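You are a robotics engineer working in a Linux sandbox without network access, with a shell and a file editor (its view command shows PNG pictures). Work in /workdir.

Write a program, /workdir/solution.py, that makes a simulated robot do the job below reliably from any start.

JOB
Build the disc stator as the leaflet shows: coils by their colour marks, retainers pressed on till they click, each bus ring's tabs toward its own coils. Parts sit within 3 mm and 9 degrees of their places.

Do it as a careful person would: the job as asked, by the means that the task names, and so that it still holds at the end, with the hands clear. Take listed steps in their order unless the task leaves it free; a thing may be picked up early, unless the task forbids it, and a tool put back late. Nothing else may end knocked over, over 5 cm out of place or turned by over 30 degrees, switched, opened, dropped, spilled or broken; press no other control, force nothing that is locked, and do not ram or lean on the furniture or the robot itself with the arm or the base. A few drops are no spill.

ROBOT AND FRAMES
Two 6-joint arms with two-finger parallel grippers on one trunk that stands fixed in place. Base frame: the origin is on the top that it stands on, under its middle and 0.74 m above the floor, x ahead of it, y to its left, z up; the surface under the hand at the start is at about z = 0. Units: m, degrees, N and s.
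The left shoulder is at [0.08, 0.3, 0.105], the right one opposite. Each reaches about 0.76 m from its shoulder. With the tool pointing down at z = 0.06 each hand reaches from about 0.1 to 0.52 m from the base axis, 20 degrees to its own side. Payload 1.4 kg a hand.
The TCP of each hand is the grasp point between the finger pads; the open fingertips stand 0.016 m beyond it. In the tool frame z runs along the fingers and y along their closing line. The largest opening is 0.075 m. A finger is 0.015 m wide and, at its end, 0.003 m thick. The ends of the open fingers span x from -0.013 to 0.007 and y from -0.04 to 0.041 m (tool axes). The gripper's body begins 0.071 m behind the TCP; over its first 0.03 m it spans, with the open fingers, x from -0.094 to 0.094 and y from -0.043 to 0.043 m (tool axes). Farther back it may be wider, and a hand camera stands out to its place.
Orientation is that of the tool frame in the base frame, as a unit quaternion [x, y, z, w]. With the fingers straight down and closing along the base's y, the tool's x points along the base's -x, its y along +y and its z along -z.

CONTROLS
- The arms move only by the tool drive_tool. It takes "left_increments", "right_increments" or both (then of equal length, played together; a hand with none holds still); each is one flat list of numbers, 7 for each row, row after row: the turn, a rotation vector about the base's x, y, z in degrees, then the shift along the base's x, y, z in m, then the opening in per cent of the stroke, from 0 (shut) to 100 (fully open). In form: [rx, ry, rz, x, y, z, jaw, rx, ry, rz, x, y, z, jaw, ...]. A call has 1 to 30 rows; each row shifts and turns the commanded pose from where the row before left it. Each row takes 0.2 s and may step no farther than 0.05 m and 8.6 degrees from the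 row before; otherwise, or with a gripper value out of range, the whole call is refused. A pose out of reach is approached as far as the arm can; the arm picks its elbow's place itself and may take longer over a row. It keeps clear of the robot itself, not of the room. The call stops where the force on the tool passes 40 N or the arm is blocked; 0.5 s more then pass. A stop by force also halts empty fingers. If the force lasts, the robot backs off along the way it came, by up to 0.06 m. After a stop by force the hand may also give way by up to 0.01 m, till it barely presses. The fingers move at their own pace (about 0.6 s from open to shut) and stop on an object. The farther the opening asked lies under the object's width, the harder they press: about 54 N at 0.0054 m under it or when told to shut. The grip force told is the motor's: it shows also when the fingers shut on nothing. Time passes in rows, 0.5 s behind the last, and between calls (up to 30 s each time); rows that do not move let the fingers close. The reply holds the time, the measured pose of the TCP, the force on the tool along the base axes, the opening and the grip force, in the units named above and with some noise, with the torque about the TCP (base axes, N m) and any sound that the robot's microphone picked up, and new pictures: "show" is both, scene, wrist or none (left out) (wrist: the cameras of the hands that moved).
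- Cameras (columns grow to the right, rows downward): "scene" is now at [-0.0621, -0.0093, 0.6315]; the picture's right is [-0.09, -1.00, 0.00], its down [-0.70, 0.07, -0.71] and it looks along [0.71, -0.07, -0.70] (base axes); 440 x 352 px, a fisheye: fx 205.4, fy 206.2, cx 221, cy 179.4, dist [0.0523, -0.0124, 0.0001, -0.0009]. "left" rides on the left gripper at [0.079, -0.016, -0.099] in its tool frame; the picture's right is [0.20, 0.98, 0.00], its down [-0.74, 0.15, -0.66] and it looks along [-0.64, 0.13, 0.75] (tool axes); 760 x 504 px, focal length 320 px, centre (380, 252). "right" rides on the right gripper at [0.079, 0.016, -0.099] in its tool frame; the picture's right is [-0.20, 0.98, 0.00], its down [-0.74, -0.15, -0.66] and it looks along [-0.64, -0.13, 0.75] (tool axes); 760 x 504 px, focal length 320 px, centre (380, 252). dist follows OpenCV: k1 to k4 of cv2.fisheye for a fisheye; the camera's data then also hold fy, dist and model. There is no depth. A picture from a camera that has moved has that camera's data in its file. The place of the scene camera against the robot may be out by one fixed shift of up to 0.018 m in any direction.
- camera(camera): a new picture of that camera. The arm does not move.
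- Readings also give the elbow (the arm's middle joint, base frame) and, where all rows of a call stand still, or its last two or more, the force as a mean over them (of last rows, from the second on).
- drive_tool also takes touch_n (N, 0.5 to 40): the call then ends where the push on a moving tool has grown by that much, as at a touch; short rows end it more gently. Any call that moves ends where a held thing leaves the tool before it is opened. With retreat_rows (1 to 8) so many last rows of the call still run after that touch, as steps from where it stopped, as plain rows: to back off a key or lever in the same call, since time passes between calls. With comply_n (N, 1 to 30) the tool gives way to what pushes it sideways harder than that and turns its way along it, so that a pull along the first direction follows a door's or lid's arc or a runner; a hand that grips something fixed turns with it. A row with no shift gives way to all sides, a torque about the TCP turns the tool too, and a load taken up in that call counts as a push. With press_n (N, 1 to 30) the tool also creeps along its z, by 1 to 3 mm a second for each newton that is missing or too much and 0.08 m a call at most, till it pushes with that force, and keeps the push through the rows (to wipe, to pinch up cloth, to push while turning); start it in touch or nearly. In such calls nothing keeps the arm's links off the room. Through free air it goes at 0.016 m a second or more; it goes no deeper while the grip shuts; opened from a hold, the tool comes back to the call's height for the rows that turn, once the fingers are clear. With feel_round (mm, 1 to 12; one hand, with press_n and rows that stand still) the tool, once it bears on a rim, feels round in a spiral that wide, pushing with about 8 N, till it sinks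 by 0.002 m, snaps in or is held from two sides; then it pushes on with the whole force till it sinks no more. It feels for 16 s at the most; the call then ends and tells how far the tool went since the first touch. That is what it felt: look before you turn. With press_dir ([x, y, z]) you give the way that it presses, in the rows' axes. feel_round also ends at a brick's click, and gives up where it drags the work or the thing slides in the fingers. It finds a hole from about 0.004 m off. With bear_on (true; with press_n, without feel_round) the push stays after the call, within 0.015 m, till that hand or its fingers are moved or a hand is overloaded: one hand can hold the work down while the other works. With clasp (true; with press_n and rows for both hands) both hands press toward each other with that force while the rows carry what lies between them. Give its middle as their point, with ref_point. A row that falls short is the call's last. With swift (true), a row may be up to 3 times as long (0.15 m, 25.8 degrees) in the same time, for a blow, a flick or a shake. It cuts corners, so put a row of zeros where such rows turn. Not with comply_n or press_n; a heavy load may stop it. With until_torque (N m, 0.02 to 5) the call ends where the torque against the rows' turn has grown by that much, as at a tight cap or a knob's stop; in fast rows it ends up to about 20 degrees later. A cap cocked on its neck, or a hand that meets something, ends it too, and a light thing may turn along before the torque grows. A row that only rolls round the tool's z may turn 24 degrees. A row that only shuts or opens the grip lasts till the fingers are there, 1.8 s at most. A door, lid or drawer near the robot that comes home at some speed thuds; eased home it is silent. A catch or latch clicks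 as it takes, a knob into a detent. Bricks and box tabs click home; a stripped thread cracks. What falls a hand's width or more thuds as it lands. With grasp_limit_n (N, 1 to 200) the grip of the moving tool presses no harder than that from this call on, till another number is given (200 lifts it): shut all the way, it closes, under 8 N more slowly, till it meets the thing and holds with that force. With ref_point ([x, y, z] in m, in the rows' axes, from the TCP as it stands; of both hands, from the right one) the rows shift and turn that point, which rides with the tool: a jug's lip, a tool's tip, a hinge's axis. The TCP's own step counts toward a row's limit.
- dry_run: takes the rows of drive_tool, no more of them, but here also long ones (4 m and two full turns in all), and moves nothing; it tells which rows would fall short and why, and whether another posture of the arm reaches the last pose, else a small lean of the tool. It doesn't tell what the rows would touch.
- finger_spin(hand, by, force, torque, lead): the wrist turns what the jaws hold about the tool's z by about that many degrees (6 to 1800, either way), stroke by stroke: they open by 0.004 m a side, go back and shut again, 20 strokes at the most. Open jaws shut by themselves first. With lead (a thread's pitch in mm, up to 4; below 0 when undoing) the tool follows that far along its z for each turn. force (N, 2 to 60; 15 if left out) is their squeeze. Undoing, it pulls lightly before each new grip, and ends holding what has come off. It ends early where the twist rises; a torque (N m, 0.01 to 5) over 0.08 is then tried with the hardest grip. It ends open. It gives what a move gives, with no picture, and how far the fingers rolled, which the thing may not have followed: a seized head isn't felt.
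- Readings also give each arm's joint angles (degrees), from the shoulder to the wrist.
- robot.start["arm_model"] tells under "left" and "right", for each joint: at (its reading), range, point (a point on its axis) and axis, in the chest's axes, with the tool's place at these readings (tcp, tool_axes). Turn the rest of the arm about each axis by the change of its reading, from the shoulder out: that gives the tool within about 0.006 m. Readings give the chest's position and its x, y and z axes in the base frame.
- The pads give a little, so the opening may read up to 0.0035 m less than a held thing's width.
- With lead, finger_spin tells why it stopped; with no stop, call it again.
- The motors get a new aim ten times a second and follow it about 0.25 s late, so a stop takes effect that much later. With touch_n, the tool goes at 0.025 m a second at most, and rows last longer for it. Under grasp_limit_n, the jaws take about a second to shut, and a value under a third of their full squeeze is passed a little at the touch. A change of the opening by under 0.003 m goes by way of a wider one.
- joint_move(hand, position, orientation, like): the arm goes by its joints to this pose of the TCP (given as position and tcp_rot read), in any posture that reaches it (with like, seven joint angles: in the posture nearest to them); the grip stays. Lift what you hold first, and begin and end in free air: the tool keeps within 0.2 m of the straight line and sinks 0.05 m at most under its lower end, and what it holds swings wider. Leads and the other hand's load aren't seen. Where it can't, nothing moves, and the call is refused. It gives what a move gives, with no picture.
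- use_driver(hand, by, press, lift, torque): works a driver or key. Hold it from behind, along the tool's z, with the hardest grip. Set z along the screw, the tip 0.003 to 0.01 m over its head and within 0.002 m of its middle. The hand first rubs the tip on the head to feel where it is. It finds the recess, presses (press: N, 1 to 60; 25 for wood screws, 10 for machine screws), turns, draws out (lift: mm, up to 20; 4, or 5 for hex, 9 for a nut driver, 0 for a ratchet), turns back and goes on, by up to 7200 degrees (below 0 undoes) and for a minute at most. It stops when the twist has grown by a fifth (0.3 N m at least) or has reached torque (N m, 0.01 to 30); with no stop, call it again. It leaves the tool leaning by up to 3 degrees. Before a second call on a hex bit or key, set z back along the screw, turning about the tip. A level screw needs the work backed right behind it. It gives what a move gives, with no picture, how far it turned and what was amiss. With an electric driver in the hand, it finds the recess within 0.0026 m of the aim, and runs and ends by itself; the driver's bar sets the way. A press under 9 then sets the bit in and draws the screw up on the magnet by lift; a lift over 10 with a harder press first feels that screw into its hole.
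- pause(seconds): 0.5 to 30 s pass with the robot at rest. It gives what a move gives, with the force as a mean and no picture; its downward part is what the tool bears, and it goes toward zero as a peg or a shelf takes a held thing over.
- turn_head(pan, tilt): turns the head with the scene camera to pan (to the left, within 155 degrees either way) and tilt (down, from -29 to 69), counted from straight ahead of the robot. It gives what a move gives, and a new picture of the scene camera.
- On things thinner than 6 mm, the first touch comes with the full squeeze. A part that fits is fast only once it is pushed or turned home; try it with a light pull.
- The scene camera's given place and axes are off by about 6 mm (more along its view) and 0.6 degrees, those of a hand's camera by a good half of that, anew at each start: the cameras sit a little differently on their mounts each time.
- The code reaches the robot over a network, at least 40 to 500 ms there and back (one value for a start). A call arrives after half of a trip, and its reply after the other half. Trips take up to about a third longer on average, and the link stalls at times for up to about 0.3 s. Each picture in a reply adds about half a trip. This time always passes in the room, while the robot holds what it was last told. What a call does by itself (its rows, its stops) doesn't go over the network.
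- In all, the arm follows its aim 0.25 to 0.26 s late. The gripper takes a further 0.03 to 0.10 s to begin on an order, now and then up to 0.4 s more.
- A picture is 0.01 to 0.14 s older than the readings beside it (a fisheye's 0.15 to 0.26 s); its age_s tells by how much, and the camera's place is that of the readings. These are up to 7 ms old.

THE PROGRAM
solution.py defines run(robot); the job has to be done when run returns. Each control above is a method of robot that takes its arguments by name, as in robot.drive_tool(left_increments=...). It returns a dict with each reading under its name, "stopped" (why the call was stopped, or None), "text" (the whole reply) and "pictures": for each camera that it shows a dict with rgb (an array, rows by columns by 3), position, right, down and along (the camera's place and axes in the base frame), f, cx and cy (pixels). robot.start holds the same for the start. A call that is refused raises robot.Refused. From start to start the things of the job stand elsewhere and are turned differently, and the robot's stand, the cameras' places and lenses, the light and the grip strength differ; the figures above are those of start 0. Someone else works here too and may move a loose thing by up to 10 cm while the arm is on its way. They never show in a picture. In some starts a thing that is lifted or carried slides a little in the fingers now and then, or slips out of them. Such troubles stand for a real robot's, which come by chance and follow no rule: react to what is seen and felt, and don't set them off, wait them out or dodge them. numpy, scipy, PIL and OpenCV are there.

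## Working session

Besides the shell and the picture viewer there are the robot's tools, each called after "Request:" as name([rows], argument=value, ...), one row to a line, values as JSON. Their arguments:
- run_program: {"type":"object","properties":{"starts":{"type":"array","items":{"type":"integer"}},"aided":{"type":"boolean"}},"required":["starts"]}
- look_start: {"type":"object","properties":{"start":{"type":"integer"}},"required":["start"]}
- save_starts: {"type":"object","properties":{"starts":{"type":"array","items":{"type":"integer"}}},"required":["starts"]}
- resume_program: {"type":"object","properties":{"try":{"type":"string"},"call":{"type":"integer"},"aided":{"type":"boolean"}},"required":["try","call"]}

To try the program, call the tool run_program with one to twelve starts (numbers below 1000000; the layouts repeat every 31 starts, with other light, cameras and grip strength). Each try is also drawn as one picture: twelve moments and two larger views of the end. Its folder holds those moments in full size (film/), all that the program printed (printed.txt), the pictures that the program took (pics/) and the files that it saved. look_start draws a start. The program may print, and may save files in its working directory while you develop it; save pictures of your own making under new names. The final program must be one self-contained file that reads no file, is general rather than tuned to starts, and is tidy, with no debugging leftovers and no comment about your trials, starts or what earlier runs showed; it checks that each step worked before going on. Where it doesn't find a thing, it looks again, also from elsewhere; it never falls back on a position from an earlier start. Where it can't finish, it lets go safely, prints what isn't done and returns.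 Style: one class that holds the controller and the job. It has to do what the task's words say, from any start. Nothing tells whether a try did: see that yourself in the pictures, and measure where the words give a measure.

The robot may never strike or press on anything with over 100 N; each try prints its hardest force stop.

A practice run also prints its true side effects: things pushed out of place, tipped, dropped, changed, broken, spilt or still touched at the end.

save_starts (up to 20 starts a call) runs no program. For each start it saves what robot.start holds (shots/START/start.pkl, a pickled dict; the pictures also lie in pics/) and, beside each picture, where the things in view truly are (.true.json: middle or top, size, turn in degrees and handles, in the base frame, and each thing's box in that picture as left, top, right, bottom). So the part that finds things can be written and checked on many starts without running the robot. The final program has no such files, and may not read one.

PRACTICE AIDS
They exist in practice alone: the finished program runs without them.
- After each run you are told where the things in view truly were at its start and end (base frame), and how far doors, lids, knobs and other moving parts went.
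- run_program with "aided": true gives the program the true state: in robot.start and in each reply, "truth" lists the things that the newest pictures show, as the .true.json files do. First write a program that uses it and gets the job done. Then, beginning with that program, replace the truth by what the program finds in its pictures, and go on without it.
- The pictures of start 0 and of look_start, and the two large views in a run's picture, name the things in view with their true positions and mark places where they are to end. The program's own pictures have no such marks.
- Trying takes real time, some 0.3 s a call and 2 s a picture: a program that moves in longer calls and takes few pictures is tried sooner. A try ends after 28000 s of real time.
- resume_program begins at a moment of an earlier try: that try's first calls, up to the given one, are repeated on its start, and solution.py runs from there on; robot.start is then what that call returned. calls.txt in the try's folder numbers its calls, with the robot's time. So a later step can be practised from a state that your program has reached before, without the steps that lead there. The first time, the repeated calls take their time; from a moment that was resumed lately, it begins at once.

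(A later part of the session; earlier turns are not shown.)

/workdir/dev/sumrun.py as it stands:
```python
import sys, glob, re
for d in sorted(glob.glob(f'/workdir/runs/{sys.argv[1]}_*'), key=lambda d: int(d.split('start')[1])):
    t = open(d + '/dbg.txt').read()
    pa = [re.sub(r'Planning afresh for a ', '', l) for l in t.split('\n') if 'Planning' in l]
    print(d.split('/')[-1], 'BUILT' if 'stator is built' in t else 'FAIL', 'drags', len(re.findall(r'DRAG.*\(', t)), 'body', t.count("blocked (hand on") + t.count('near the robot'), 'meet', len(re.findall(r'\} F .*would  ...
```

```bash
cd /workdir; python3 dev/sumrun.py 038 | cut -c1-400; for s in 0 1 2 3 4 5 6 7; do echo "=== $s";  sed -n '/CORNERED/,/^#/p' runs/038_start$s/dbg.txt | awk '$NF<125 && /\] r/' ; grep -h "ERR [a-z]\|DRAG\|press_n" runs/038_start$s/dbg.txt | head -8 | cut -c1-230; done
```

```text
038_start0 BUILT drags 9 body 1 meet 0 ['retainer: the arm was held up on its way.']
038_start1 BUILT drags 0 body 0 meet 0 ['blue coil: it is no longer as it lay.', 'retainer: it slipped out of the fingers.', 'retainer: there is no room for the fingers.']
038_start2 BUILT drags 5 body 1 meet 1 ['yellow coil: it slipped out of the fingers.', 'blue coil: the arm was held up on its way.', 'blue bus ring: the fingers do not get around it.']
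038_start3 BUILT drags 3 body 0 meet 0 ['red coil: it is not made out in the fingers.']
038_start4 BUILT drags 5 body 1 meet 7 ['red coil: the arm was held up on its way.', 'yellow coil: it does not go onto its seat.', 'yellow coil: the fingers do not get around it.', 'yellow coil: the fingers do not get around it.', 'yellow coil: the fingers do not get around it.', 'yellow coil: the fingers do not get around it.', 'yellow coil: the fingers do not get around it.', 'yellow coil: the f
038_start5 BUILT drags 3 body 3 meet 0 ['red coil: the arm was held up on its way.', 'blue coil: the arm was held up on its way.', 'blue coil: it slipped out of the fingers.', 'retainer: the arm was held up on its way.', 'retainer: it has shifted in the fingers.', 'retainer: it has shifted in the fingers.', 'retainer: it slipped out of the fingers.', 'yellow bus ring: it is no longer as it lay.']
038_start6 BUILT drags 1 body 2 meet 0 ['yellow coil: the arm was held up on its way.', 'yellow coil: the arm was held up on its way.']
038_start7 FAIL drags 6 body 0 meet 2 ['red coil: it is no longer as it lay.', 'red coil: it is no longer as it lay.', 'red coil: it is no longer as it lay.', 'red coil: it has shifted in the fingers.', 'retainer: it is no longer as it lay.', 'retainer: it has shifted in the fingers.', 'retainer: it is no longer as it lay.', 'retainer: it is no longer as it lay.', 'retainer: it is no longer as it 
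=== 0
    red coil[ 161.3  326.1   16.1 -144.3    0.7] r 105 
    yellow coil[115.4 211.5  16.1 120.8   0.2] r 104 
    retainer[ 157.5 -269.4    7.4  -13.9    1.2] r 102 
    yellow bus ring[ 158.6 -342.9    6.   157.     0.3] r 107
#311 DRAG yellow coil [113.5 212.5  14.6 121.5   0.4] ('left', '[124.  196.1  27.5 120.  150. ]', 'pitch -30', array([180.46, 113.63])) cpu 3.0
#369 DRAG yellow coil [115.1 211.4  13.7 120.8   0.3] ('left', '[127.  201.9  28.6 180.  160. ]', 'pitch -20', array([181.87, 120.52])) cpu 2.3
#394 DRAG yellow coil [115.7 207.9  15.8 120.3   0.4] ('left', '[124.8 193.8  28.6 135.  160. ]', 'pitch -20', array([179.01,  85.91])) cpu 2.2
#430 DRAG yellow coil [116.  206.7  14.8 120.5   0.6] ('left', '[123.2 188.8  27.5 105.  150. ]', 'pitch -30', array([177.24,  82.06])) cpu 1.9
#478 DRAG yellow coil [115.7 207.8  15.4 120.5   2.7] ('left', '[122.9 189.9  27.5 105.  150. ]', 'pitch -30', array([177.22,  82.05])) cpu 2.3
#526 DRAG yellow coil [114.6 211.1  14.3 120.6   0.4] ('left', '[125.1 194.8  27.5 120.  150. ]', 'pitch -30', array([180.45, 113.62])) cpu 2.2
#570 DRAG yellow coil [113.7 214.3  13.8 120.4   0.5] ('left', '[125.5 204.8  28.6 180.  160. ]', 'pitch -20', array([181.83, 120.49])) cpu 2.0
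#589 DRAG yellow coil [112.  215.9  15.4 120.5   0.6] ('left', '[123.9 206.4  28.6 180.  160. ]', 'pitch -20', array([181.87, 120.52])) cpu 2.0
=== 1
    blue bus ring[ 130.2 -221.3    6.1  147.8    0.2] r 105 
    yellow coil[154.9 340.2  15.8 -78.    0.6] r 103 
    red coil[122.1 238.2  15.7  90.3   0. ] r 88 
    retainer[ 113.2 -390.8   16.     4.7    0.1] r 105
=== 2
    blue coil[ 143.6  297.1   15.4 -163.2    0.2] r 84 
    blue bus ring[ 137.  -205.2    3.    58.7    1.2] r 122 
    retainer[ 148.8 -358.     7.8    3.7    0.5] r 106 
    retainer[ 167.8 -319.9    5.6    4.9    0.9] r 110 
    yellow bus ring[  62.8 -410.5    8.6  143.7    1.1] r 111
#367 DRAG blue coil [ 144.2  303.    13.  -163.     1. ] ('left', '[ 157.   308.9   28.6 -105.   160. ]', 'pitch -20', array([272.84, 315.98])) cpu 1.2
#371 DRAG blue coil [ 144.2  303.    13.  -163.     1. ] ('left', '[ 157.7  311.4   27.5 -105.   150. ]', 'pitch -30', array([273.49, 318.42])) cpu 1.2
  #376 {'press_n': 3, 'press_dir': [0, 0, -1]} F [-3.1, 0.6, 2.5] z 0.0285 w 0.0 stops so far: 1
#384 DRAG blue coil [ 156.1  294.9   15.6 -167.9    0.9] ('left', '[ 170.2  298.    28.6 -120.   160. ]', 'pitch -20', array([274.06, 283.11])) cpu 1.3
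  #389 {'press_n': 3, 'press_dir': [0, 0, -1]} F [-2.1, 0.3, 1.4] z 0.0262 w 0.0 stops so far: 1
#677 DRAG retainer [ 149.1 -359.8    7.9    4.1    1.5] ('right', '[ 160.  -365.    21.8  135.   150. ]', 'pitch -30', array([ 270.92, -355.19])) cpu 1.0
  #682 {'press_n': 3, 'press_dir': [0, 0, -1]} F [-3.7, -1.5, 5.7] z 0.0145 w 0.0 stops so far: 1
#787 DRAG yellow bus ring [  62.8 -413.3    8.8  144.2    2.3] ('right', '[  78.  -416.7   19.8  120.   150. ]', 'pitch -30', array([ 275.14, -353.35])) cpu 1.1
=== 3
    red coil[119.3 224.1  14.6 108.5   1. ] r 96 
    red coil[159.8 298.9  15.1  58.1   0.2] r 100 
    red bus ring[ 102.4 -393.5    7.   115.     2.7] r 103 
    retainer[ 152.2 -318.9   15.7    6.8    0. ] r 94
#252 DRAG red coil [120.3 223.4  14.5 108.4   1.1] ('left', '[129.6 206.4  27.5 120.  150. ]', 'pitch -30', array([179.38, 112.97])) cpu 2.6
#296 DRAG red coil [120.9 223.2  13.9 108.4   0.3] ('right', '[133.2 209.1  27.5 150.  150. ]', 'pitch -30', array([182.26, 115.88])) cpu 1.9
#353 DRAG red coil [122.5 215.7  13.8 109.2   1.4] ('left', '[ 133.3  207.1   28.6 -165.   160. ]', 'pitch -20', array([180.83, 121.41])) cpu 2.0
=== 4
    yellow coil[128.4 223.3  14.5  49.9   0.9] r 103 
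    red coil[ 145.9  354.7   16.  -126.4    0.1] r 102 
    red bus ring[ 136.  -366.9    7.4   37.7    1.8] r 101 
    retainer[ 163.8 -321.3    9.2   -0.4    0.7] r 106
#230 DRAG red coil [ 145.9  354.7   16.  -126.4    0.1] ('left', '[ 158.4  369.3   27.5 -120.   150. ]', 'pitch -30', array([242.52, 444.56])) cpu 1.0
  #235 {'press_n': 3, 'press_dir': [0, 0, -1]} F [-3.4, -2.4, 2.9] z 0.0277 w 0.0002 stops so far: 1
#259 DRAG red coil [ 146.5  353.6   14.2 -126.1    0.4] ('left', '[162.9 361.3  27.5 180.  150. ]', 'pitch -30', array([246.44, 437.72])) cpu 1.0
  #264 {'press_n': 3, 'press_dir': [0, 0, -1]} F [-1.8, -2.9, 2.6] z 0.0256 w 0.0003 stops so far: 1
#285 DRAG red coil [ 145.4  353.5   14.2 -125.8    0.3] ('left', '[ 161.6  363.3   27.5 -165.   150. ]', 'pitch -30', array([246.21, 439.74])) cpu 0.9
  #290 {'press_n': 3, 'press_dir': [0, 0, -1]} F [-2.7, -2.6, 2.4] z 0.0269 w 0.0 stops so far: 1
#612 DRAG yellow coil [129.2 224.1  15.4  49.4   0.3] ('left', '[ 147.5  227.7   27.5 -150.   150. ]', 'pitch -30', array([278.36, 223.64])) cpu 1.8
  #617 {'press_n': 3, 'press_dir': [0, 0, -1]} F [-4.8, -0.8, 3.6] z 0.0264 w 0.0002 stops so far: 1
=== 5
    retainer[ 117.7 -219.4    6.1    4.8    0.7] r 99 
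    retainer[ 162.5 -315.5    5.5   11.7    0.9] r 104 
    retainer[ 102.  -375.7    9.7    3.5    0.5] r 87 
    blue coil[154.5 372.   14.8 -48.2   0.7] r 119 
    yellow coil[162.5 291.9  16.5 -54.4   0.8] r 103 
    red coil[137.6 220.   16.6 135.4   0.1] r 112
#252 DRAG red coil [137.4 218.1  14.7 135.2   1.3] ('left', '[ 153.2  223.7   28.6 -150.   160. ]', 'pitch -20', array([275.81, 255.62])) cpu 2.0
  #257 {'press_n': 3, 'press_dir': [0, 0, -1]} F [-3.1, -1.2, 2.8] z 0.0188 w 0.0 stops so far: 1
#807 DRAG retainer [ 104.3 -380.4    7.5    1.5    1.7] ('right', '[ 114.6 -388.3   20.2  120.   140. ]', 'pitch -40', array([ 270.33, -357.89])) cpu 1.2
  #812 {'press_n': 3, 'press_dir': [0, 0, -1]} F [-3.0, -0.1, 3.1] z 0.0221 w 0.0 stops so far: 3
  #813 {'press_n': 3, 'press_dir': [0, 0, -1]} F [-3.1, -0.5, 3.6] z 0.0218 w 0.0 stops so far: 3
#828 DRAG retainer [ 119.6 -367.9    9.1    1.     0.9] ('right', '[ 132.2 -374.5   20.2  135.   140. ]', 'pitch -40', array([ 272.51, -356.6 ])) cpu 1.4
  #833 {'press_n': 3, 'press_dir': [0, 0, -1]} F [-3.3, 0.4, 4.9] z 0.0216 w 0.0 stops so far: 3
  #834 {'press_n': 3, 'press_dir': [0, 0, -1]} F [-3.4, 0.4, 3.3] z 0.0216 w 0.0 stops so far: 3
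=== 6
    yellow coil[147.6 248.   16.5  -8.8   0.2] r 102 
    retainer[ 107.3 -205.5   14.9   -9.5    0.2] r 106 
    retainer[ 148.3 -250.2    4.8   -4.3    1.3] r 101 
    yellow bus ring[ 120.7 -368.9    6.4   92.6    0.8] r 92
#689 DRAG yellow bus ring [ 123.8 -371.8    6.3   92.6    1.2] ('right', '[ 139.3 -376.9   19.8  120.   150. ]', 'pitch -30', array([ 275.55, -355.08])) cpu 0.9
  #694 {'press_n': 3, 'press_dir': [0, 0, -1]} F [-2.3, -0.2, 2.5] z 0.0223 w 0.0 stops so far: 2
=== 7
    red coil[ 93.8 201.7  16.8 111.6   0.1] r 104 
    red bus ring[ 139.6 -319.5    8.     6.5    2. ] r 82 
    retainer[ 164.9 -281.9   10.8    6.     2.3] r 106 
    retainer[ 138.4 -253.9   15.2    6.6    0.2] r 91
ERR it is no longer as it lay
  #101 {'press_n': 3, 'press_dir': [0, 0, -1]} F [1.2, -4.4, 8.6] z 0.0369 w 0.0 left hand out of reach, approached as far as the arm can: row 15 (row 15: the arm would meet the robot's body; short by 0.003 m and 0.0 degrees)
ERR it is no longer as it lay
ERR it is no longer as it lay
ERR it is no longer as it lay
ERR the fingers do not get around it
  #253 {'press_n': 3, 'press_dir': [0, 0, -1]} F [1.3, 1.3, 3.4] z 0.0342 w 0.0 stops so far: 1, the hardest at 43 N
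#286 DRAG red coil [ 93.8 201.7  16.8 111.6   0.1] ('left', '[106.1 187.   27.5 120.  150. ]', 'pitch -30', array([182.33, 115.23])) cpu 1.9
```

```bash
cd /workdir; ls; ls src; wc -l src/*.py; md5sum solution.py dev/final_v7.py; python3 dev/sumrun.py 038 | head -150
```

```text
dev
pics
runs
shots
solution.py
src
src_v1
src_v2
src_v3
src_v4
src_v5
src_v6
src_v7
start0
view
a_geometry.py
b_vision.py
build.sh
c_arm.py
core.py
d_job.py
debug.py
exp_a.py
exp_b.py
exp_c.py
exp_d.py
exp_e.py
exp_f.py
exp_g.py
exp_h.py
exp_i.py
exp_j.py
   330 src/a_geometry.py
   281 src/b_vision.py
   212 src/c_arm.py
  1575 src/core.py
   752 src/d_job.py
    86 src/debug.py
     6 src/exp_a.py
    26 src/exp_b.py
    44 src/exp_c.py
    60 src/exp_d.py
    29 src/exp_e.py
    34 src/exp_f.py
    20 src/exp_g.py
    32 src/exp_h.py
    46 src/exp_i.py
    17 src/exp_j.py
  3550 total
1c452499d409cc9553c1fc8b94f8e40a  solution.py
a6714f0a11c73da811cad4cbf90176b3  dev/final_v7.py
038_start0 BUILT drags 9 body 1 meet 0 ['retainer: the arm was held up on its way.']
038_start1 BUILT drags 0 body 0 meet 0 ['blue coil: it is no longer as it lay.', 'retainer: it slipped out of the fingers.', 'retainer: there is no room for the fingers.']
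038_start2 BUILT drags 5 body 1 meet 1 ['yellow coil: it slipped out of the fingers.', 'blue coil: the arm was held up on its way.', 'blue bus ring: the fingers do not get around it.']
038_start3 BUILT drags 3 body 0 meet 0 ['red coil: it is not made out in the fingers.']
038_start4 BUILT drags 5 body 1 meet 7 ['red coil: the arm was held up on its way.', 'yellow coil: it does not go onto its seat.', 'yellow coil: the fingers do not get around it.', 'yellow coil: the fingers do not get around it.', 'yellow coil: the fingers do not get around it.', 'yellow coil: the fingers do not get around it.', 'yellow coil: the fingers do not get around it.', 'yellow coil: the fingers do not get around it.', 'yellow coil: the fingers do not get around it.', 'yellow coil: the fingers do not get around it.', 'yellow coil: the fingers do not get around it.', 'yellow coil: the fingers do not get around it.']
038_start5 BUILT drags 3 body 3 meet 0 ['red coil: the arm was held up on its way.', 'blue coil: the arm was held up on its way.', 'blue coil: it slipped out of the fingers.', 'retainer: the arm was held up on its way.', 'retainer: it has shifted in the fingers.', 'retainer: it has shifted in the fingers.', 'retainer: it slipped out of the fingers.', 'yellow bus ring: it is no longer as it lay.']
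038_start6 BUILT drags 1 body 2 meet 0 ['yellow coil: the arm was held up on its way.', 'yellow coil: the arm was held up on its way.']
038_start7 FAIL drags 6 body 0 meet 2 ['red coil: it is no longer as it lay.', 'red coil: it is no longer as it lay.', 'red coil: it is no longer as it lay.', 'red coil: it has shifted in the fingers.', 'retainer: it is no longer as it lay.', 'retainer: it has shifted in the fingers.', 'retainer: it is no longer as it lay.', 'retainer: it is no longer as it lay.', 'retainer: it is no longer as it lay.', 'retainer: it is no longer as it lay.', 'retainer: it is no longer as it lay.', 'retainer: it is no longer as it lay.']
```

```bash
cd /workdir/src; cat a_geometry.py; cat c_arm.py
```

```text
"""Builds the disc stator in the leaflet's order: six coils, six retainers, three bus rings.

Everything is located by fitting the edges of its shape to a hand-camera picture. The cameras are
calibrated on the fingers and the arms on the yoke, and each part is lined up with its seat in a
picture that shows both. Poses are 4x4 matrices in metres; shapes are drawn in millimetres.
"""
from contextlib import suppress
from functools import cache
from itertools import cycle, product
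from types import SimpleNamespace as Record

import cv2
import numpy as np
from scipy.optimize import least_squares
from scipy.spatial import ConvexHull
from scipy.spatial.transform import Rotation

MM = 1e-3
RED, YELLOW, BLUE, WHITE, COPPER, DARK, TABLE, PLAIN = range(8)
COLOURS = ('red', 'yellow', 'blue')
UP = np.array([0., 0, 1])


# ---------------------------------------------------------------- poses

def frame(turn=None, place=(0, 0, 0)):
    pose = np.eye(4)
    if turn is not None:
        pose[:3, :3] = turn
    pose[:3, 3] = place
    return pose


def inverse(pose):
    return frame(pose[:3, :3].T, -pose[:3, :3].T @ pose[:3, 3])


def apply(pose, points):
    return points @ pose[:3, :3].T + pose[:3, 3]


def spin(vector):
    return cv2.Rodrigues(np.array(vector, float))[0]


def nudge(step):
    """The pose of a shift and a rotation vector."""
    return frame(spin(step[3:]), step[:3])


def offset(first, second):
    """The shift and rotation vector that lead from one pose to another, in the first one's axes."""
    change = inverse(first) @ second
    return np.r_[change[:3, 3], Rotation.from_matrix(change[:3, :3]).as_rotvec()]


def flat(x=0, y=0, z=0, yaw=0):
    return frame(spin([0, 0, np.radians(yaw)]), (x, y, z))


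def aligning(start, end):
    """The least turn that takes one unit vector to another."""
    axis = np.cross(start, end) + (1e-9, 0, 0)
    return frame(spin(axis / np.linalg.norm(axis) * np.arccos(np.clip(np.dot(start, end), -1, 1))))


def raised(pose, height):
    return flat(z=height) @ pose


def bearing(vector):
    return np.degrees(np.arctan2(vector[1], vector[0]))


def levelled(pose):
    return flat(*pose[:2, 3], yaw=bearing(pose[:2, 0]))


def apart(first, second):
    return np.linalg.norm(first[:2, 3] - second[:2, 3])


def distance(first, second):
    return np.linalg.norm(first[:3, 3] - second[:3, 3])


def alike(first, second, shift, degrees):
    """Whether two poses differ by less than that along and about each axis."""
    return (np.abs(offset(first, second)) < np.repeat([shift, np.radians(degrees)], 3)).all()


def pointing(heading, pitch=0, lean=0):
    """A tool with its fingers down, its camera looking along the heading."""
    turn = Rotation.from_euler('ZYX', [heading, -pitch, lean], degrees=True).as_matrix()
    return frame(turn @ np.diag([-1, 1, -1]))


def grid(step, *spans):
    """Shifts along x, y and z, up to the given spans either way."""
    axes = [np.arange(-(span // step), span // step + 1) * step for span in spans]
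    return np.stack(np.meshgrid(*axes), -1).reshape(-1, 3)


# ---------------------------------------------------------------- shapes

def arc(radius, start, end, count):
    angles = np.radians(np.linspace(start, end, count))
    return np.c_[np.cos(angles), np.sin(angles)] * radius


def polygon(radius, sides):
    return arc(radius, 0, 360, sides + 1)[:-1]


def trapezoid(inner, outer, short, long):
    return np.array([[inner, -short], [outer, -long], [outer, long], [inner, short]])


def rounded(corners, width, count):
    """The outline that keeps the given distance from a convex polygon."""
    sides = np.roll(corners, -1, axis=0) - corners
    outward = [bearing(side) - 90 for side in sides]
    return np.vstack([corner + arc(width, start, start + (end - start) % 360, count)
                      for corner, start, end in zip(corners, np.roll(outward, 1), outward)])


def lifted(outline, *heights):
    return np.vstack([np.c_[outline, np.full(len(outline), height)] for height in heights]) * MM


def solid(*corners):
    """A convex body, as its bounding planes."""
    return np.unique(ConvexHull(np.vstack(corners)).equations.round(6), axis=0)


def prism(outline, bottom, top):
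    return solid(lifted(outline, bottom, top))


def edges(corners, counts, shade, plane=UP, closed=True, sharp=1, trim=0.12, side=0, face=0):
    """Samples of an outline. Each row holds a point, the directions along and out of the outline, two
    directions that must face the camera for it to show, the shade inside, and how far that shade ends
    there. Side is 1 for the near and -1 for the far side; face is 1 or -1 for above or below the plane."""
    ends = np.roll(corners, -1, axis=0)[:len(corners) - (not closed)]
    rows = []
    for start, end, count in zip(corners, ends, np.broadcast_to(counts, len(ends))):
        along = (end - start) / np.linalg.norm(end - start)
        out = np.cross(along, plane) / np.linalg.norm(np.cross(along, plane))
        ways = np.r_[along, out - side * face * (sharp > 0) * UP, side * out, face * UP]
        for share in np.linspace(trim, 1 - trim, count) if count > 1 else [0.5] * count:
            rows.append(np.r_[start + share * (end - start), ways, shade, sharp])
    return np.array(rows)


def flanks(outline, heights, shade, sharp=1):
    """Samples of the lines along which an upright wall turns out of sight."""
    normals = (np.roll(outline, -1, axis=0) - outline)[:, ::-1] * (1, -1)
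    normals = lifted(normals / np.linalg.norm(normals, axis=1, keepdims=True), 0) / MM
    return np.array([np.r_[corner * MM, height * MM, UP, (before + after) / 2, sign * before, -sign * after,
                           shade, sharp]
                     for corner, before, after in zip(outline, np.roll(normals, 1, axis=0), normals)
                     for height, sign in product(heights, (1, -1))])


def moved(pose, rows):
    ways = rows[:, 3:15].reshape(-1, 4, 3) @ pose[:3, :3].T
    return np.c_[apply(pose, rows[:, :3]), ways.reshape(-1, 12), rows[:, 15:]]


def joined(things):
    """One shape made of several, given as shapes and poses."""
    return Record(edges=np.vstack([moved(pose, shape.edges) for shape, pose in things]),
                  bodies=[planes @ inverse(pose) for shape, pose in things for planes in shape.bodies],
                  patches=[apply(pose, patch) for shape, pose in things for patch in shape.patches])


PIN_RADIUS, DISC_TOP, TOOTH_TOP, PIN_TOP, HUB_TOP, POST_TOP = 51.15, 10, 34.27, 41, 37, 67.2
COIL_SEAT = 12.1
YOKE_RADIUS = 0.09
FLIP = frame(np.diag([1., -1, -1]))


def yoke_shape():
    """Tooth k lies at 60 k degrees, beside a mark of colour k modulo 3."""
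    mark = lifted(np.vstack([arc(87.3, -17.97, 17.97, 17), arc(73.36, 17.97, -17.97, 15)]), DISC_TOP)
    top, foot = lifted(trapezoid(44.25, 58.12, 10.2, 18.83), TOOTH_TOP), trapezoid(42.7, 59.5, 11.2, 20.5)
    tip = lifted(polygon(8.77, 6), POST_TOP)
    core = Record(edges=edges(tip, 4, PLAIN, sharp=0, trim=0.2), patches=[tip],
                  bodies=[prism(polygon(90, 24), 0, DISC_TOP - 1), prism(polygon(15.3, 12), DISC_TOP, HUB_TOP),
                          solid(lifted(polygon(11.6, 6), HUB_TOP, 60), tip)])
    tooth = [solid(lifted(foot, DISC_TOP, 29), top), prism(polygon(3.3, 8) + (PIN_RADIUS, 0), TOOTH_TOP, PIN_TOP)]
    sectors = [Record(edges=np.vstack([edges(mark, [1] * 16 + [6] + [1] * 14 + [6], k % 3, trim=0.18),
                                       edges(top, [5, 10, 5, 6], PLAIN, sharp=0)]), bodies=tooth, patches=[mark])
               for k in range(6)]
    return joined([(core, flat())] + [(sector, flat(yaw=60 * k)) for k, sector in enumerate(sectors)])


def leaflet_shape():
    """The board that leans back from its foot along the y axis."""
    face = np.array([[55, 210, 80], [0, 210, 0], [0, -210, 0], [55, -210, 80]]) * MM
    back = lifted(trapezoid(0, 193, 210, 210), 0), lifted(trapezoid(180, 193, 210, 210), 265)
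    rows = edges(face, [6, 30, 6], WHITE, plane=(-80, 0, 55), closed=False, trim=0.04)
    return Record(edges=rows, bodies=[solid(*back)], patches=[])


def finger_sections(width, side):
    """The four corners of one finger at each of its bends, from the tip up, in the tool's frame."""
    levels = [(16.03, 2.83, -5.91), (-10.95, 7.57, -27.15), (-46, 22.18, -58), (-70, 25, -80)]
    corners = np.array([[(6, thick, z), (6, 0, z), (far, 0, z), (far, thick, z)] for z, thick, far in levels])
    return (corners * MM + (0, width / 2, 0)) * (1, side, 1)


def finger_shape(width):
    rows, pieces = [], []
    for side in (-1, 1):
        sections = finger_sections(width, side)
        outer = edges(sections[:3, 0], [14, 20], DARK, (1, 0, 0), closed=False, trim=0.1)
        inner = edges(np.array([sections[0, 1], sections[0, 2], sections[1, 2]]), [4, 20], DARK, (0, 1, 0),
                      closed=False, trim=0.18)
        outer[:, 6:9], inner[:, 6:9] = (0, side, 0), (0, -side, 0)
        rows += [outer, inner]
        pieces += [np.vstack(sections[:2]), np.vstack(sections[1:])]
    bodies = [solid(piece) for piece in pieces] + [prism(trapezoid(-94, 10, 65, 65), -150, -65)]
    return Record(edges=np.vstack(rows), bodies=bodies, patches=pieces)


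@cache
def finger_points(width):
    """Points over the fingers, for checks of clearance."""
    points = []
    for sections in (finger_sections(width, side) for side in (-1, 1)):
        for low, high, count in zip(sections, sections[1:], (8, 5, 3)):
            slices = np.linspace(low, high, count)
            points += [np.linspace(slices[:, a], slices[:, b], 6).reshape(-1, 3) for a, b in ((0, 3), (1, 2))]
    return np.vstack(points)


HAND_POINTS = np.array(list(product((-108, -45, 10), (-65, -30, 0, 30, 65), (-71, -160)))
                       + [(x, y, z) for x, z in ((62, -115), (96, -85), (112, -103)) for y in (-42, 0, 42)]) * MM


def grips(axis, width, depth, centre=(0, 0, 0), cost=0):
    """The two ways to close on a part along an axis, with the fingertips so deep under the centre."""
    return [Record(axis=sign * np.array(axis, float), width=width * MM, depth=depth * MM, centre=np.array(centre) * MM,
                   cost=cost) for sign in (1, -1)]


def rest(up, turns, slack):
    """A way to lie on the table: what points up, how many turns it takes to get the part upright, and
    from how many degrees short of it the part tips into it."""
    return Record(up=np.array(up) / np.linalg.norm(up), turns=turns, slack=slack)


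def part_shape(name, shade, rows, pieces, signs, **facts):
    """A part, drawn about its middle. The first piece is its bulk; the signs are the points at which a
    picture tells its top from its bottom."""
    corners, bodies = np.vstack(pieces), [solid(piece) for piece in pieces]
    signs = np.array([np.r_[point, UP, [0] * 11] for point in signs])
    return Record(name=name, shade=shade, edges=np.vstack(rows), bodies=bodies, corners=corners, patches=[corners],
                  signs=Record(edges=signs.reshape(-1, 17), bodies=bodies[:1]), half=-corners[:, 2].min(),
                  radius=np.linalg.norm(corners, axis=1).max(), **facts)


def coil_shape(colour):
    """The long side lies toward +x; the leads stand on the short side."""
    window = trapezoid(-8.55, 8.55, 11.3, 21.05)
    rim, counts = rounded(window, 7.97, 4), [0, 0, 0, 9, 1, 1, 1, 18, 1, 1, 1, 9, 0, 0, 0, 10]
    rows = np.vstack([edges(lifted(rim, 11.6), counts, colour, trim=0.05, side=-1, face=1),
                      edges(lifted(rim, 9.9), counts, colour, trim=0.05, side=1, face=1),
                      edges(lifted(rim, -11.6), counts, colour, trim=0.05, side=1, face=1, sharp=0),
                      edges(lifted(window[::-1], 11.6), [7, 14, 7, 8], colour, sharp=0, face=1),
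                      flanks(rounded(window, 6.95, 7), (1, 3, 5, 7), COPPER)])
    leads = [lifted(polygon(2.6, 4) + (-14.5, y), 11.6, 19.4) for y in (-10.9, 10.9)]
    ways = grips((1, 0, 0), 33, 0.6) + grips((0, 1, 0), 58, 2, (8.55, 0, 0), 6)
    ways += grips(UP, 23.2, 4, (5, 19, 0), 6) + grips(UP, 23.2, 4, (5, -19, 0), 6)
    rests = [rest(UP, 0, 28), rest((-1, 0, 0), 1, 16), rest((1, 0, 0), 1, 10), rest((-0.235, 0, -0.972), 2, 0),
             rest((0.495, 0.869, 0), 2, 0), rest((0.495, -0.869, 0), 2, 0)]
    return part_shape(f'{COLOURS[colour]} coil', colour, [rows, moved(FLIP, rows)], [lifted(rim, -11.6, 11.6)] + leads,
                      lifted([(-14.5, -10.9), (-14.5, 10.9)], 14, 15.5, 17),
                      grips=ways, rests=rests, entry=TOOTH_TOP * MM, repeat=360)


def retainer_shape():
    """The hole for the pin is in its underside."""
    rim = polygon(13.82, 72)
    rows = np.vstack([edges(lifted(rim, 5.82), 1, WHITE, sharp=0.65, side=-1, face=1),
                      edges(lifted(rim, -5.82), 1, WHITE, sharp=0.65, side=1, face=1),
                      edges(lifted(polygon(13.9, 48), 5.2), 1, WHITE, sharp=0, side=1, face=1),
                      flanks(polygon(14, 24), (1, 2.5, 4), WHITE, 0.65)])
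    around = lifted(polygon(1, 12), 0) / MM
    ways = [way for axis in around[:6] for way in grips(axis, 28, 1.9)]
    rests = [rest(UP, 0, 30)] + [rest(up, 1, 4) for up in around] + [rest(-UP, 2, 0)]
    return part_shape('retainer', WHITE, [rows, moved(FLIP, rows)], [lifted(polygon(13.9, 24), -5.9, 5.9)],
                      lifted([(0, 0), *polygon(7, 8)], -6), grips=ways, rests=rests, entry=PIN_TOP * MM, repeat=15)


def ring_shape(colour):
    """The tabs lie along x, at two corners of the hexagonal hole. Both faces are alike."""
    rim, tab = polygon(22, 60), trapezoid(23, 32.9, 5.92, 5.92)
    rows = np.vstack([edges(lifted(rim, 3.95), 1, colour, side=-1, face=1),
                      edges(lifted(rim, 3.95), 1, colour, side=1, face=1, sharp=0),
                      edges(lifted(rim, -3.95), 1, colour, side=1, face=1),
                      edges(lifted(polygon(11.87, 6)[::-1], 3.95), 6, colour, sharp=0, trim=0.15, face=1)]
                     + [edges(lifted(end * tab, 0.22), 5, COPPER, closed=False, trim=0.2, face=1) for end in (1, -1)])
    ways = [way for x, y in arc(1, 36, 144, 5) for way in grips((x, y, 0), 44, 1.95, cost=12 * x * x)]
    return part_shape(f'{COLOURS[colour]} bus ring', colour, [rows, moved(FLIP, rows)],
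                      [lifted(polygon(22, 24), -3.95, 3.95), lifted(np.vstack([tab, -tab]), -0.5, 0.5)], [],
                      grips=ways, rests=[rest(UP, 0, 30)], entry=POST_TOP * MM, repeat=180)


def standing(shape, pose):
    """The pose moved straight up or down till the part touches the table."""
    return raised(pose, -apply(pose, shape.corners)[:, 2].min())


def rest_of(shape, pose):
    """The way of lying on the table that a pose is close to, or None."""
    return next((rest for rest in shape.rests if pose[2, :3] @ rest.up > np.cos(np.radians(9))), None)


def settled(shape, pose):
    """A pose that is close to lying on the table, put exactly on it."""
    return standing(shape, pose @ aligning(rest_of(shape, pose).up, pose[2, :3]))


YOKE, LEAFLET, RETAINER = yoke_shape(), leaflet_shape(), retainer_shape()
COILS, RINGS = [coil_shape(colour) for colour in range(3)], [ring_shape(colour) for colour in range(3)]
LUMP = part_shape('unknown thing', None, [edges(lifted(polygon(24, 12), 16), 1, PLAIN)],
                  [lifted(polygon(24, 12), -16, 16)], [], rests=[])
COLUMN = Record(bodies=[prism(polygon(48, 12), 0, 450)], patches=[])

# ---------------------------------------------------------------- arms

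JOINTS = [0, 1, 3, 4, 5, 6]
STROKE = 0.075
ROWS = 30                               # how many rows one call takes
CRUISE, RADII = 0.11, (0.2, 0.38)       # the height and the distances from its base at which a hand travels
HOVER = 0.04                            # how far over its grip a hand looks at a part
CARRY = 0.07                            # a part's height over the place where it is to be set down
PLAY = 0.012                            # how much wider than a part the fingers come down on it
PITCHES = (0, 12, -15, 24, -30, 34, -38, 43, -43)
TURN_COST = 40                          # what each turn weighs that a part needs to get upright


def describe_arm(start, name):
    """An arm's model and state. Shift, bias and tip correct the model at its base, joints and tool.
    Mount and eye are the camera in the tool's frame, as it is told and as it is. The limits keep the
    arm in front of the head's mast and its elbow bent."""
    model, chest = start['arm_model'][name], np.array(start['chest position'])
    axes, points = np.array(model['axis'])[JOINTS], np.array(model['point'])[JOINTS] + chest
    limits = np.radians(model['range'])[JOINTS] + np.radians([2, -2])
    side = np.sign(points[0, 1])
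    limits[0], limits[2, 0] = np.sort(side * np.radians([-105, 83])), np.radians(18)
    home = np.radians(model['at'])[JOINTS]
    mount = inverse(read_pose(start, name)) @ given_pose(start['pictures'][name])
    return Record(name=name, axes=axes / np.linalg.norm(axes, axis=1, keepdims=True), points=points, home=home,
                  tool=frame(Rotation.from_matrix(np.transpose(model['tool_axes'])).as_matrix(), model['tcp'] + chest),
                  base=flat(*points[0, :2]), side=side, limits=limits, shift=flat(), bias=np.zeros(6), tip=flat(),
                  mount=mount, eye=mount, angles=home, width=STROKE, opening=STROKE, held=None)


def read_pose(reply, name):
    return frame(Rotation.from_quat(reply[f'{name}_tcp_rot']).as_matrix(), reply[f'{name}_position'])


def chain(arm, angles):
    """The uncorrected model's tool pose, with the joints' axes and points."""
    pose, axes, points = np.eye(4), [], []
    for axis, point, angle in zip(arm.axes, arm.points, angles - arm.home):
        axes.append(pose[:3, :3] @ axis)
        points.append(apply(pose, point))
        turn = spin(axis * angle)
        pose = pose @ frame(turn, point - turn @ point)
    return pose @ arm.tool, np.array(axes), np.array(points)


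def unchain(arm, goal, angles):
    """The angles near the given ones at which the uncorrected model has that pose, or None."""
    for _ in range(14):
        pose, axes, points = chain(arm, angles)
        turn = Rotation.from_matrix(goal[:3, :3] @ pose[:3, :3].T).as_rotvec()
        error = np.r_[goal[:3, 3] - pose[:3, 3], 0.2 * turn]
        if np.linalg.norm(error) < 1e-5:
            return angles
        jacobian = np.c_[np.cross(axes, pose[:3, 3] - points), 0.2 * axes].T
        step = np.linalg.solve(jacobian.T @ jacobian + 1e-6 * np.eye(6), jacobian.T @ error)
        angles = angles + step * min(1, 0.5 / np.abs(step).max())
    return None


def tool_pose(arm, angles=None):
    """Where the fingers truly are at these readings."""
    return arm.shift @ chain(arm, (arm.angles if angles is None else angles) + arm.bias)[0] @ arm.tip


def solve(arm, goal, near=None, lenient=False):
    """The readings at which the fingers truly have that pose, or None if it is out of reach. Plans keep
    a margin that a lenient check, made on the way, does without."""
    wrist = apply(goal, np.array([-0.044, 0, -0.167])) - arm.base[:3, 3]
    if np.linalg.norm(wrist[:2]) > 0.62:
        return None
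    if near is None:
        near = np.radians([-bearing(wrist), 35, 75, 65, 90, (bearing(-goal[:2, 0]) - bearing(wrist) + 180) % 360 - 180])
    angles = unchain(arm, inverse(arm.shift) @ goal @ inverse(arm.tip), near + arm.bias)
    return angles - arm.bias if angles is not None and leeway(arm, angles - arm.bias) > -1.5 * lenient else None


def leeway(arm, angles):
    """How many degrees the joint that is nearest to a limit has left."""
    return np.degrees(np.minimum(angles - arm.limits[:, 0], arm.limits[:, 1] - angles).min())


def ease(arm, angles):
    """Below zero near a joint's limit, or with the elbow so straight that the sagging arm cannot be held."""
    return min(0, leeway(arm, angles), np.degrees(angles[2]) - 34)


def ascent(arm, angles, height):
    """The postures that lead up to where a hand travels, as steeply as the arm can with ease and clear of
    its own shoulder."""
    pose, path = tool_pose(arm, angles), [angles]
    for _ in range(70):
        out = pose[:3, 3] * (1, 1, 0) - arm.base[:3, 3]
        radius = np.linalg.norm(out)
        low, aside = pose[2, 3] < height - 0.005, not RADII[0] <= radius <= RADII[1]
        across = frame(place=out / radius * (0.01 if radius < RADII[0] else -0.01)) @ pose
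        upright = pose @ nudge(0.05 / (np.hypot(*pose[2, :2]) + 1e-9) * np.r_[0, 0, 0, pose[2, 1], -pose[2, 0], 0])
        steps = [(low and radius < 0.15, raised(across, 0.005)), (low, raised(pose, 0.01)),
                 (low and aside, raised(across, 0.02)), (aside, across),
                 ((low or aside) and pose[2, 2] > -0.998, upright), (low, across)]
        for pose in (step for wanted, step in steps if wanted):
            angles = solve(arm, pose, path[-1], True)
            if angles is not None and ease(arm, angles) > ease(arm, path[-1]) - 0.01:
                path.append(angles)
                break
        else:
            break
    return path


def route(arm, goal):
    """The postures that lead up, across and down to the given one."""
    hang = apply(arm.held.pose, arm.held.shape.corners)[:, 2].max() if arm.held else 0
    height = CRUISE + max(0, hang - 0.03)
    up, down = ascent(arm, arm.angles, height), ascent(arm, goal, height)
    for angles in np.linspace(up[-1], down[-1], 8)[1:-1]:
        pose = tool_pose(arm, angles)
        higher = solve(arm, raised(pose, max(0, height - 0.005 - pose[2, 3])), angles)
        up.append(angles if higher is None else higher)
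    return up[1:] + down[::-1]


def paced(arm, path, pace):
    """One posture for each row that eases through the given ones, at most so far a row."""
    knots = [arm.angles]
    for angles in path:
        knots += list(np.linspace(knots[-1], angles, 2 + int(np.abs(angles - knots[-1]).max() / 0.05))[1:])
    poses = [chain(arm, angles)[0] for angles in knots]
    steps = np.array([offset(before, after) for before, after in zip(poses, poses[1:])])
    lengths = np.maximum(np.linalg.norm(steps[:, :3], axis=1), 0.32 * np.linalg.norm(steps[:, 3:], axis=1))
    along = np.r_[0, np.cumsum(lengths + 1e-9)]
    speeds = np.arange(1., int(along[-1] / pace) + 4)
    stations = np.cumsum(np.minimum(np.minimum(speeds, speeds[::-1]), 3))
    stations *= along[-1] / stations[-1]
    return np.transpose([np.interp(stations, along, joint) for joint in np.transpose(knots)])


def batches(arm, postures):
    """The arguments of the calls that lead through the postures, in the robot's steps of 0.1 mm and 0.1 degrees."""
    rows, at = [], chain(arm, arm.angles)[0]
    for pose in (chain(arm, angles)[0] for angles in postures):
        turn = Rotation.from_matrix(pose[:3, :3] @ at[:3, :3].T).as_rotvec(degrees=True).round(1)
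        shift = (pose[:3, 3] - at[:3, 3]).round(4)
        at = frame(spin(np.radians(turn)) @ at[:3, :3], at[:3, 3] + shift)
        rows.append([*turn, *shift, 100 * arm.opening / STROKE])
    return [{f'{arm.name}_increments': np.ravel(rows[first:first + ROWS]).tolist()}
            for first in range(0, len(rows), ROWS)]


def backed(tool, distance):
    """A tool's pose moved up, square to the fingers' closing line."""
    up = UP - tool[:3, 1] * tool[2, 1]
    return frame(place=distance * up / np.linalg.norm(up)) @ tool


def grip_pose(pose, way, pitch):
    """The tool in the frame of a part that lies so, for one of its grips and a forward pitch of the fingers."""
    upright = pose[2, 2] > 0.9
    ahead = np.cross(way.axis, UP if upright else pose[2, :3])
    ahead /= np.linalg.norm(ahead)
    aim, depth = (np.interp(pitch, (-30, 0, 30), (-6, -1.5, 6)), way.depth) if upright else (0, 4 * MM)
    tool = pointing(0, pitch)
    tip = apply(tool, np.array([[-5.9, 0, 16], [6, 0, 16], [aim, 0, 16]]) * MM)
    return (frame(np.c_[ahead, way.axis, np.cross(ahead, way.axis)], way.centre)
            @ flat(-tip[2, 0], z=-depth - tip[:2, 2].min()) @ tool)


def headroom(tool, opening):
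    """How far the hand keeps over the table."""
    return min(apply(tool, finger_points(opening))[:, 2].min(), apply(tool, HAND_POINTS)[:, 2].min() - 3 * MM)


def clearance(points, things):
    """How far the points keep from the things, at the least."""
    gaps = [(apply(inverse(pose), points) @ planes[:, :3].T + planes[:, 3]).max(1).min()
            for shape, pose in things for planes in shape.bodies]
    return min(gaps, default=1)


def strain(arm, pose, openings, things, room, lenient=False):
    """How awkward a pose is for an arm: 0 with that much room all round, infinite if it can't be taken."""
    least = -1.5 * MM if lenient else MM
    angles = solve(arm, pose, None, lenient) if headroom(pose, openings[-1]) > least else None
    if angles is None:
        return np.inf
    points = apply(pose, np.vstack([HAND_POINTS] + [finger_points(opening) for opening in openings]))
    gap = min(clearance(points, things), points[:len(HAND_POINTS), 2].min())
    shortfalls = 1 - np.array([leeway(arm, angles) / 10, np.degrees(angles[2]) / 40, gap / room])
    return np.inf if gap < least else np.maximum(shortfalls, 0) @ (2, 8, 8)


def stroke_strain(arm, pose, lift, *terms):
    """The strain of coming down onto a pose from so much higher."""
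    low = strain(arm, pose, *terms)
    return low if np.isinf(low) else low + strain(arm, backed(pose, lift), *terms)


def landings(shape, tool, width):
    """The poses in which a part so held can be let go on the table, each with the pose that it then tips
    into; the best first. The last resort is to let go with the fingers straight down."""
    options, back = [], -tool[:3, 2]
    for way, share in product(shape.rests + [rest(back, 3, 0)], (0, 0.5, 1)):
        pitch = np.degrees(np.arccos(np.clip(way.up @ back, -1, 1)))
        slack = min(share * way.slack, pitch)
        if pitch - slack <= 44 and (slack > 0 or share == 0):
            up = spin(offset(flat(), aligning(way.up, back))[3:] * slack / max(pitch, 1e-6)) @ way.up
            pose = standing(shape, aligning(up, UP))
            fall = max(0, 1.1 * MM - headroom(pose @ tool, width + PLAY))
            if fall < 3.5 * MM or way.turns == 3:
                options.append(Record(pose=raised(pose, fall), final=standing(shape, pose @ aligning(way.up, up)),
                                      cost=TURN_COST * way.turns + (pitch - slack) / 6 + slack / 4 + 3 * fall / MM))
    return sorted(options, key=lambda option: option.cost)
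```

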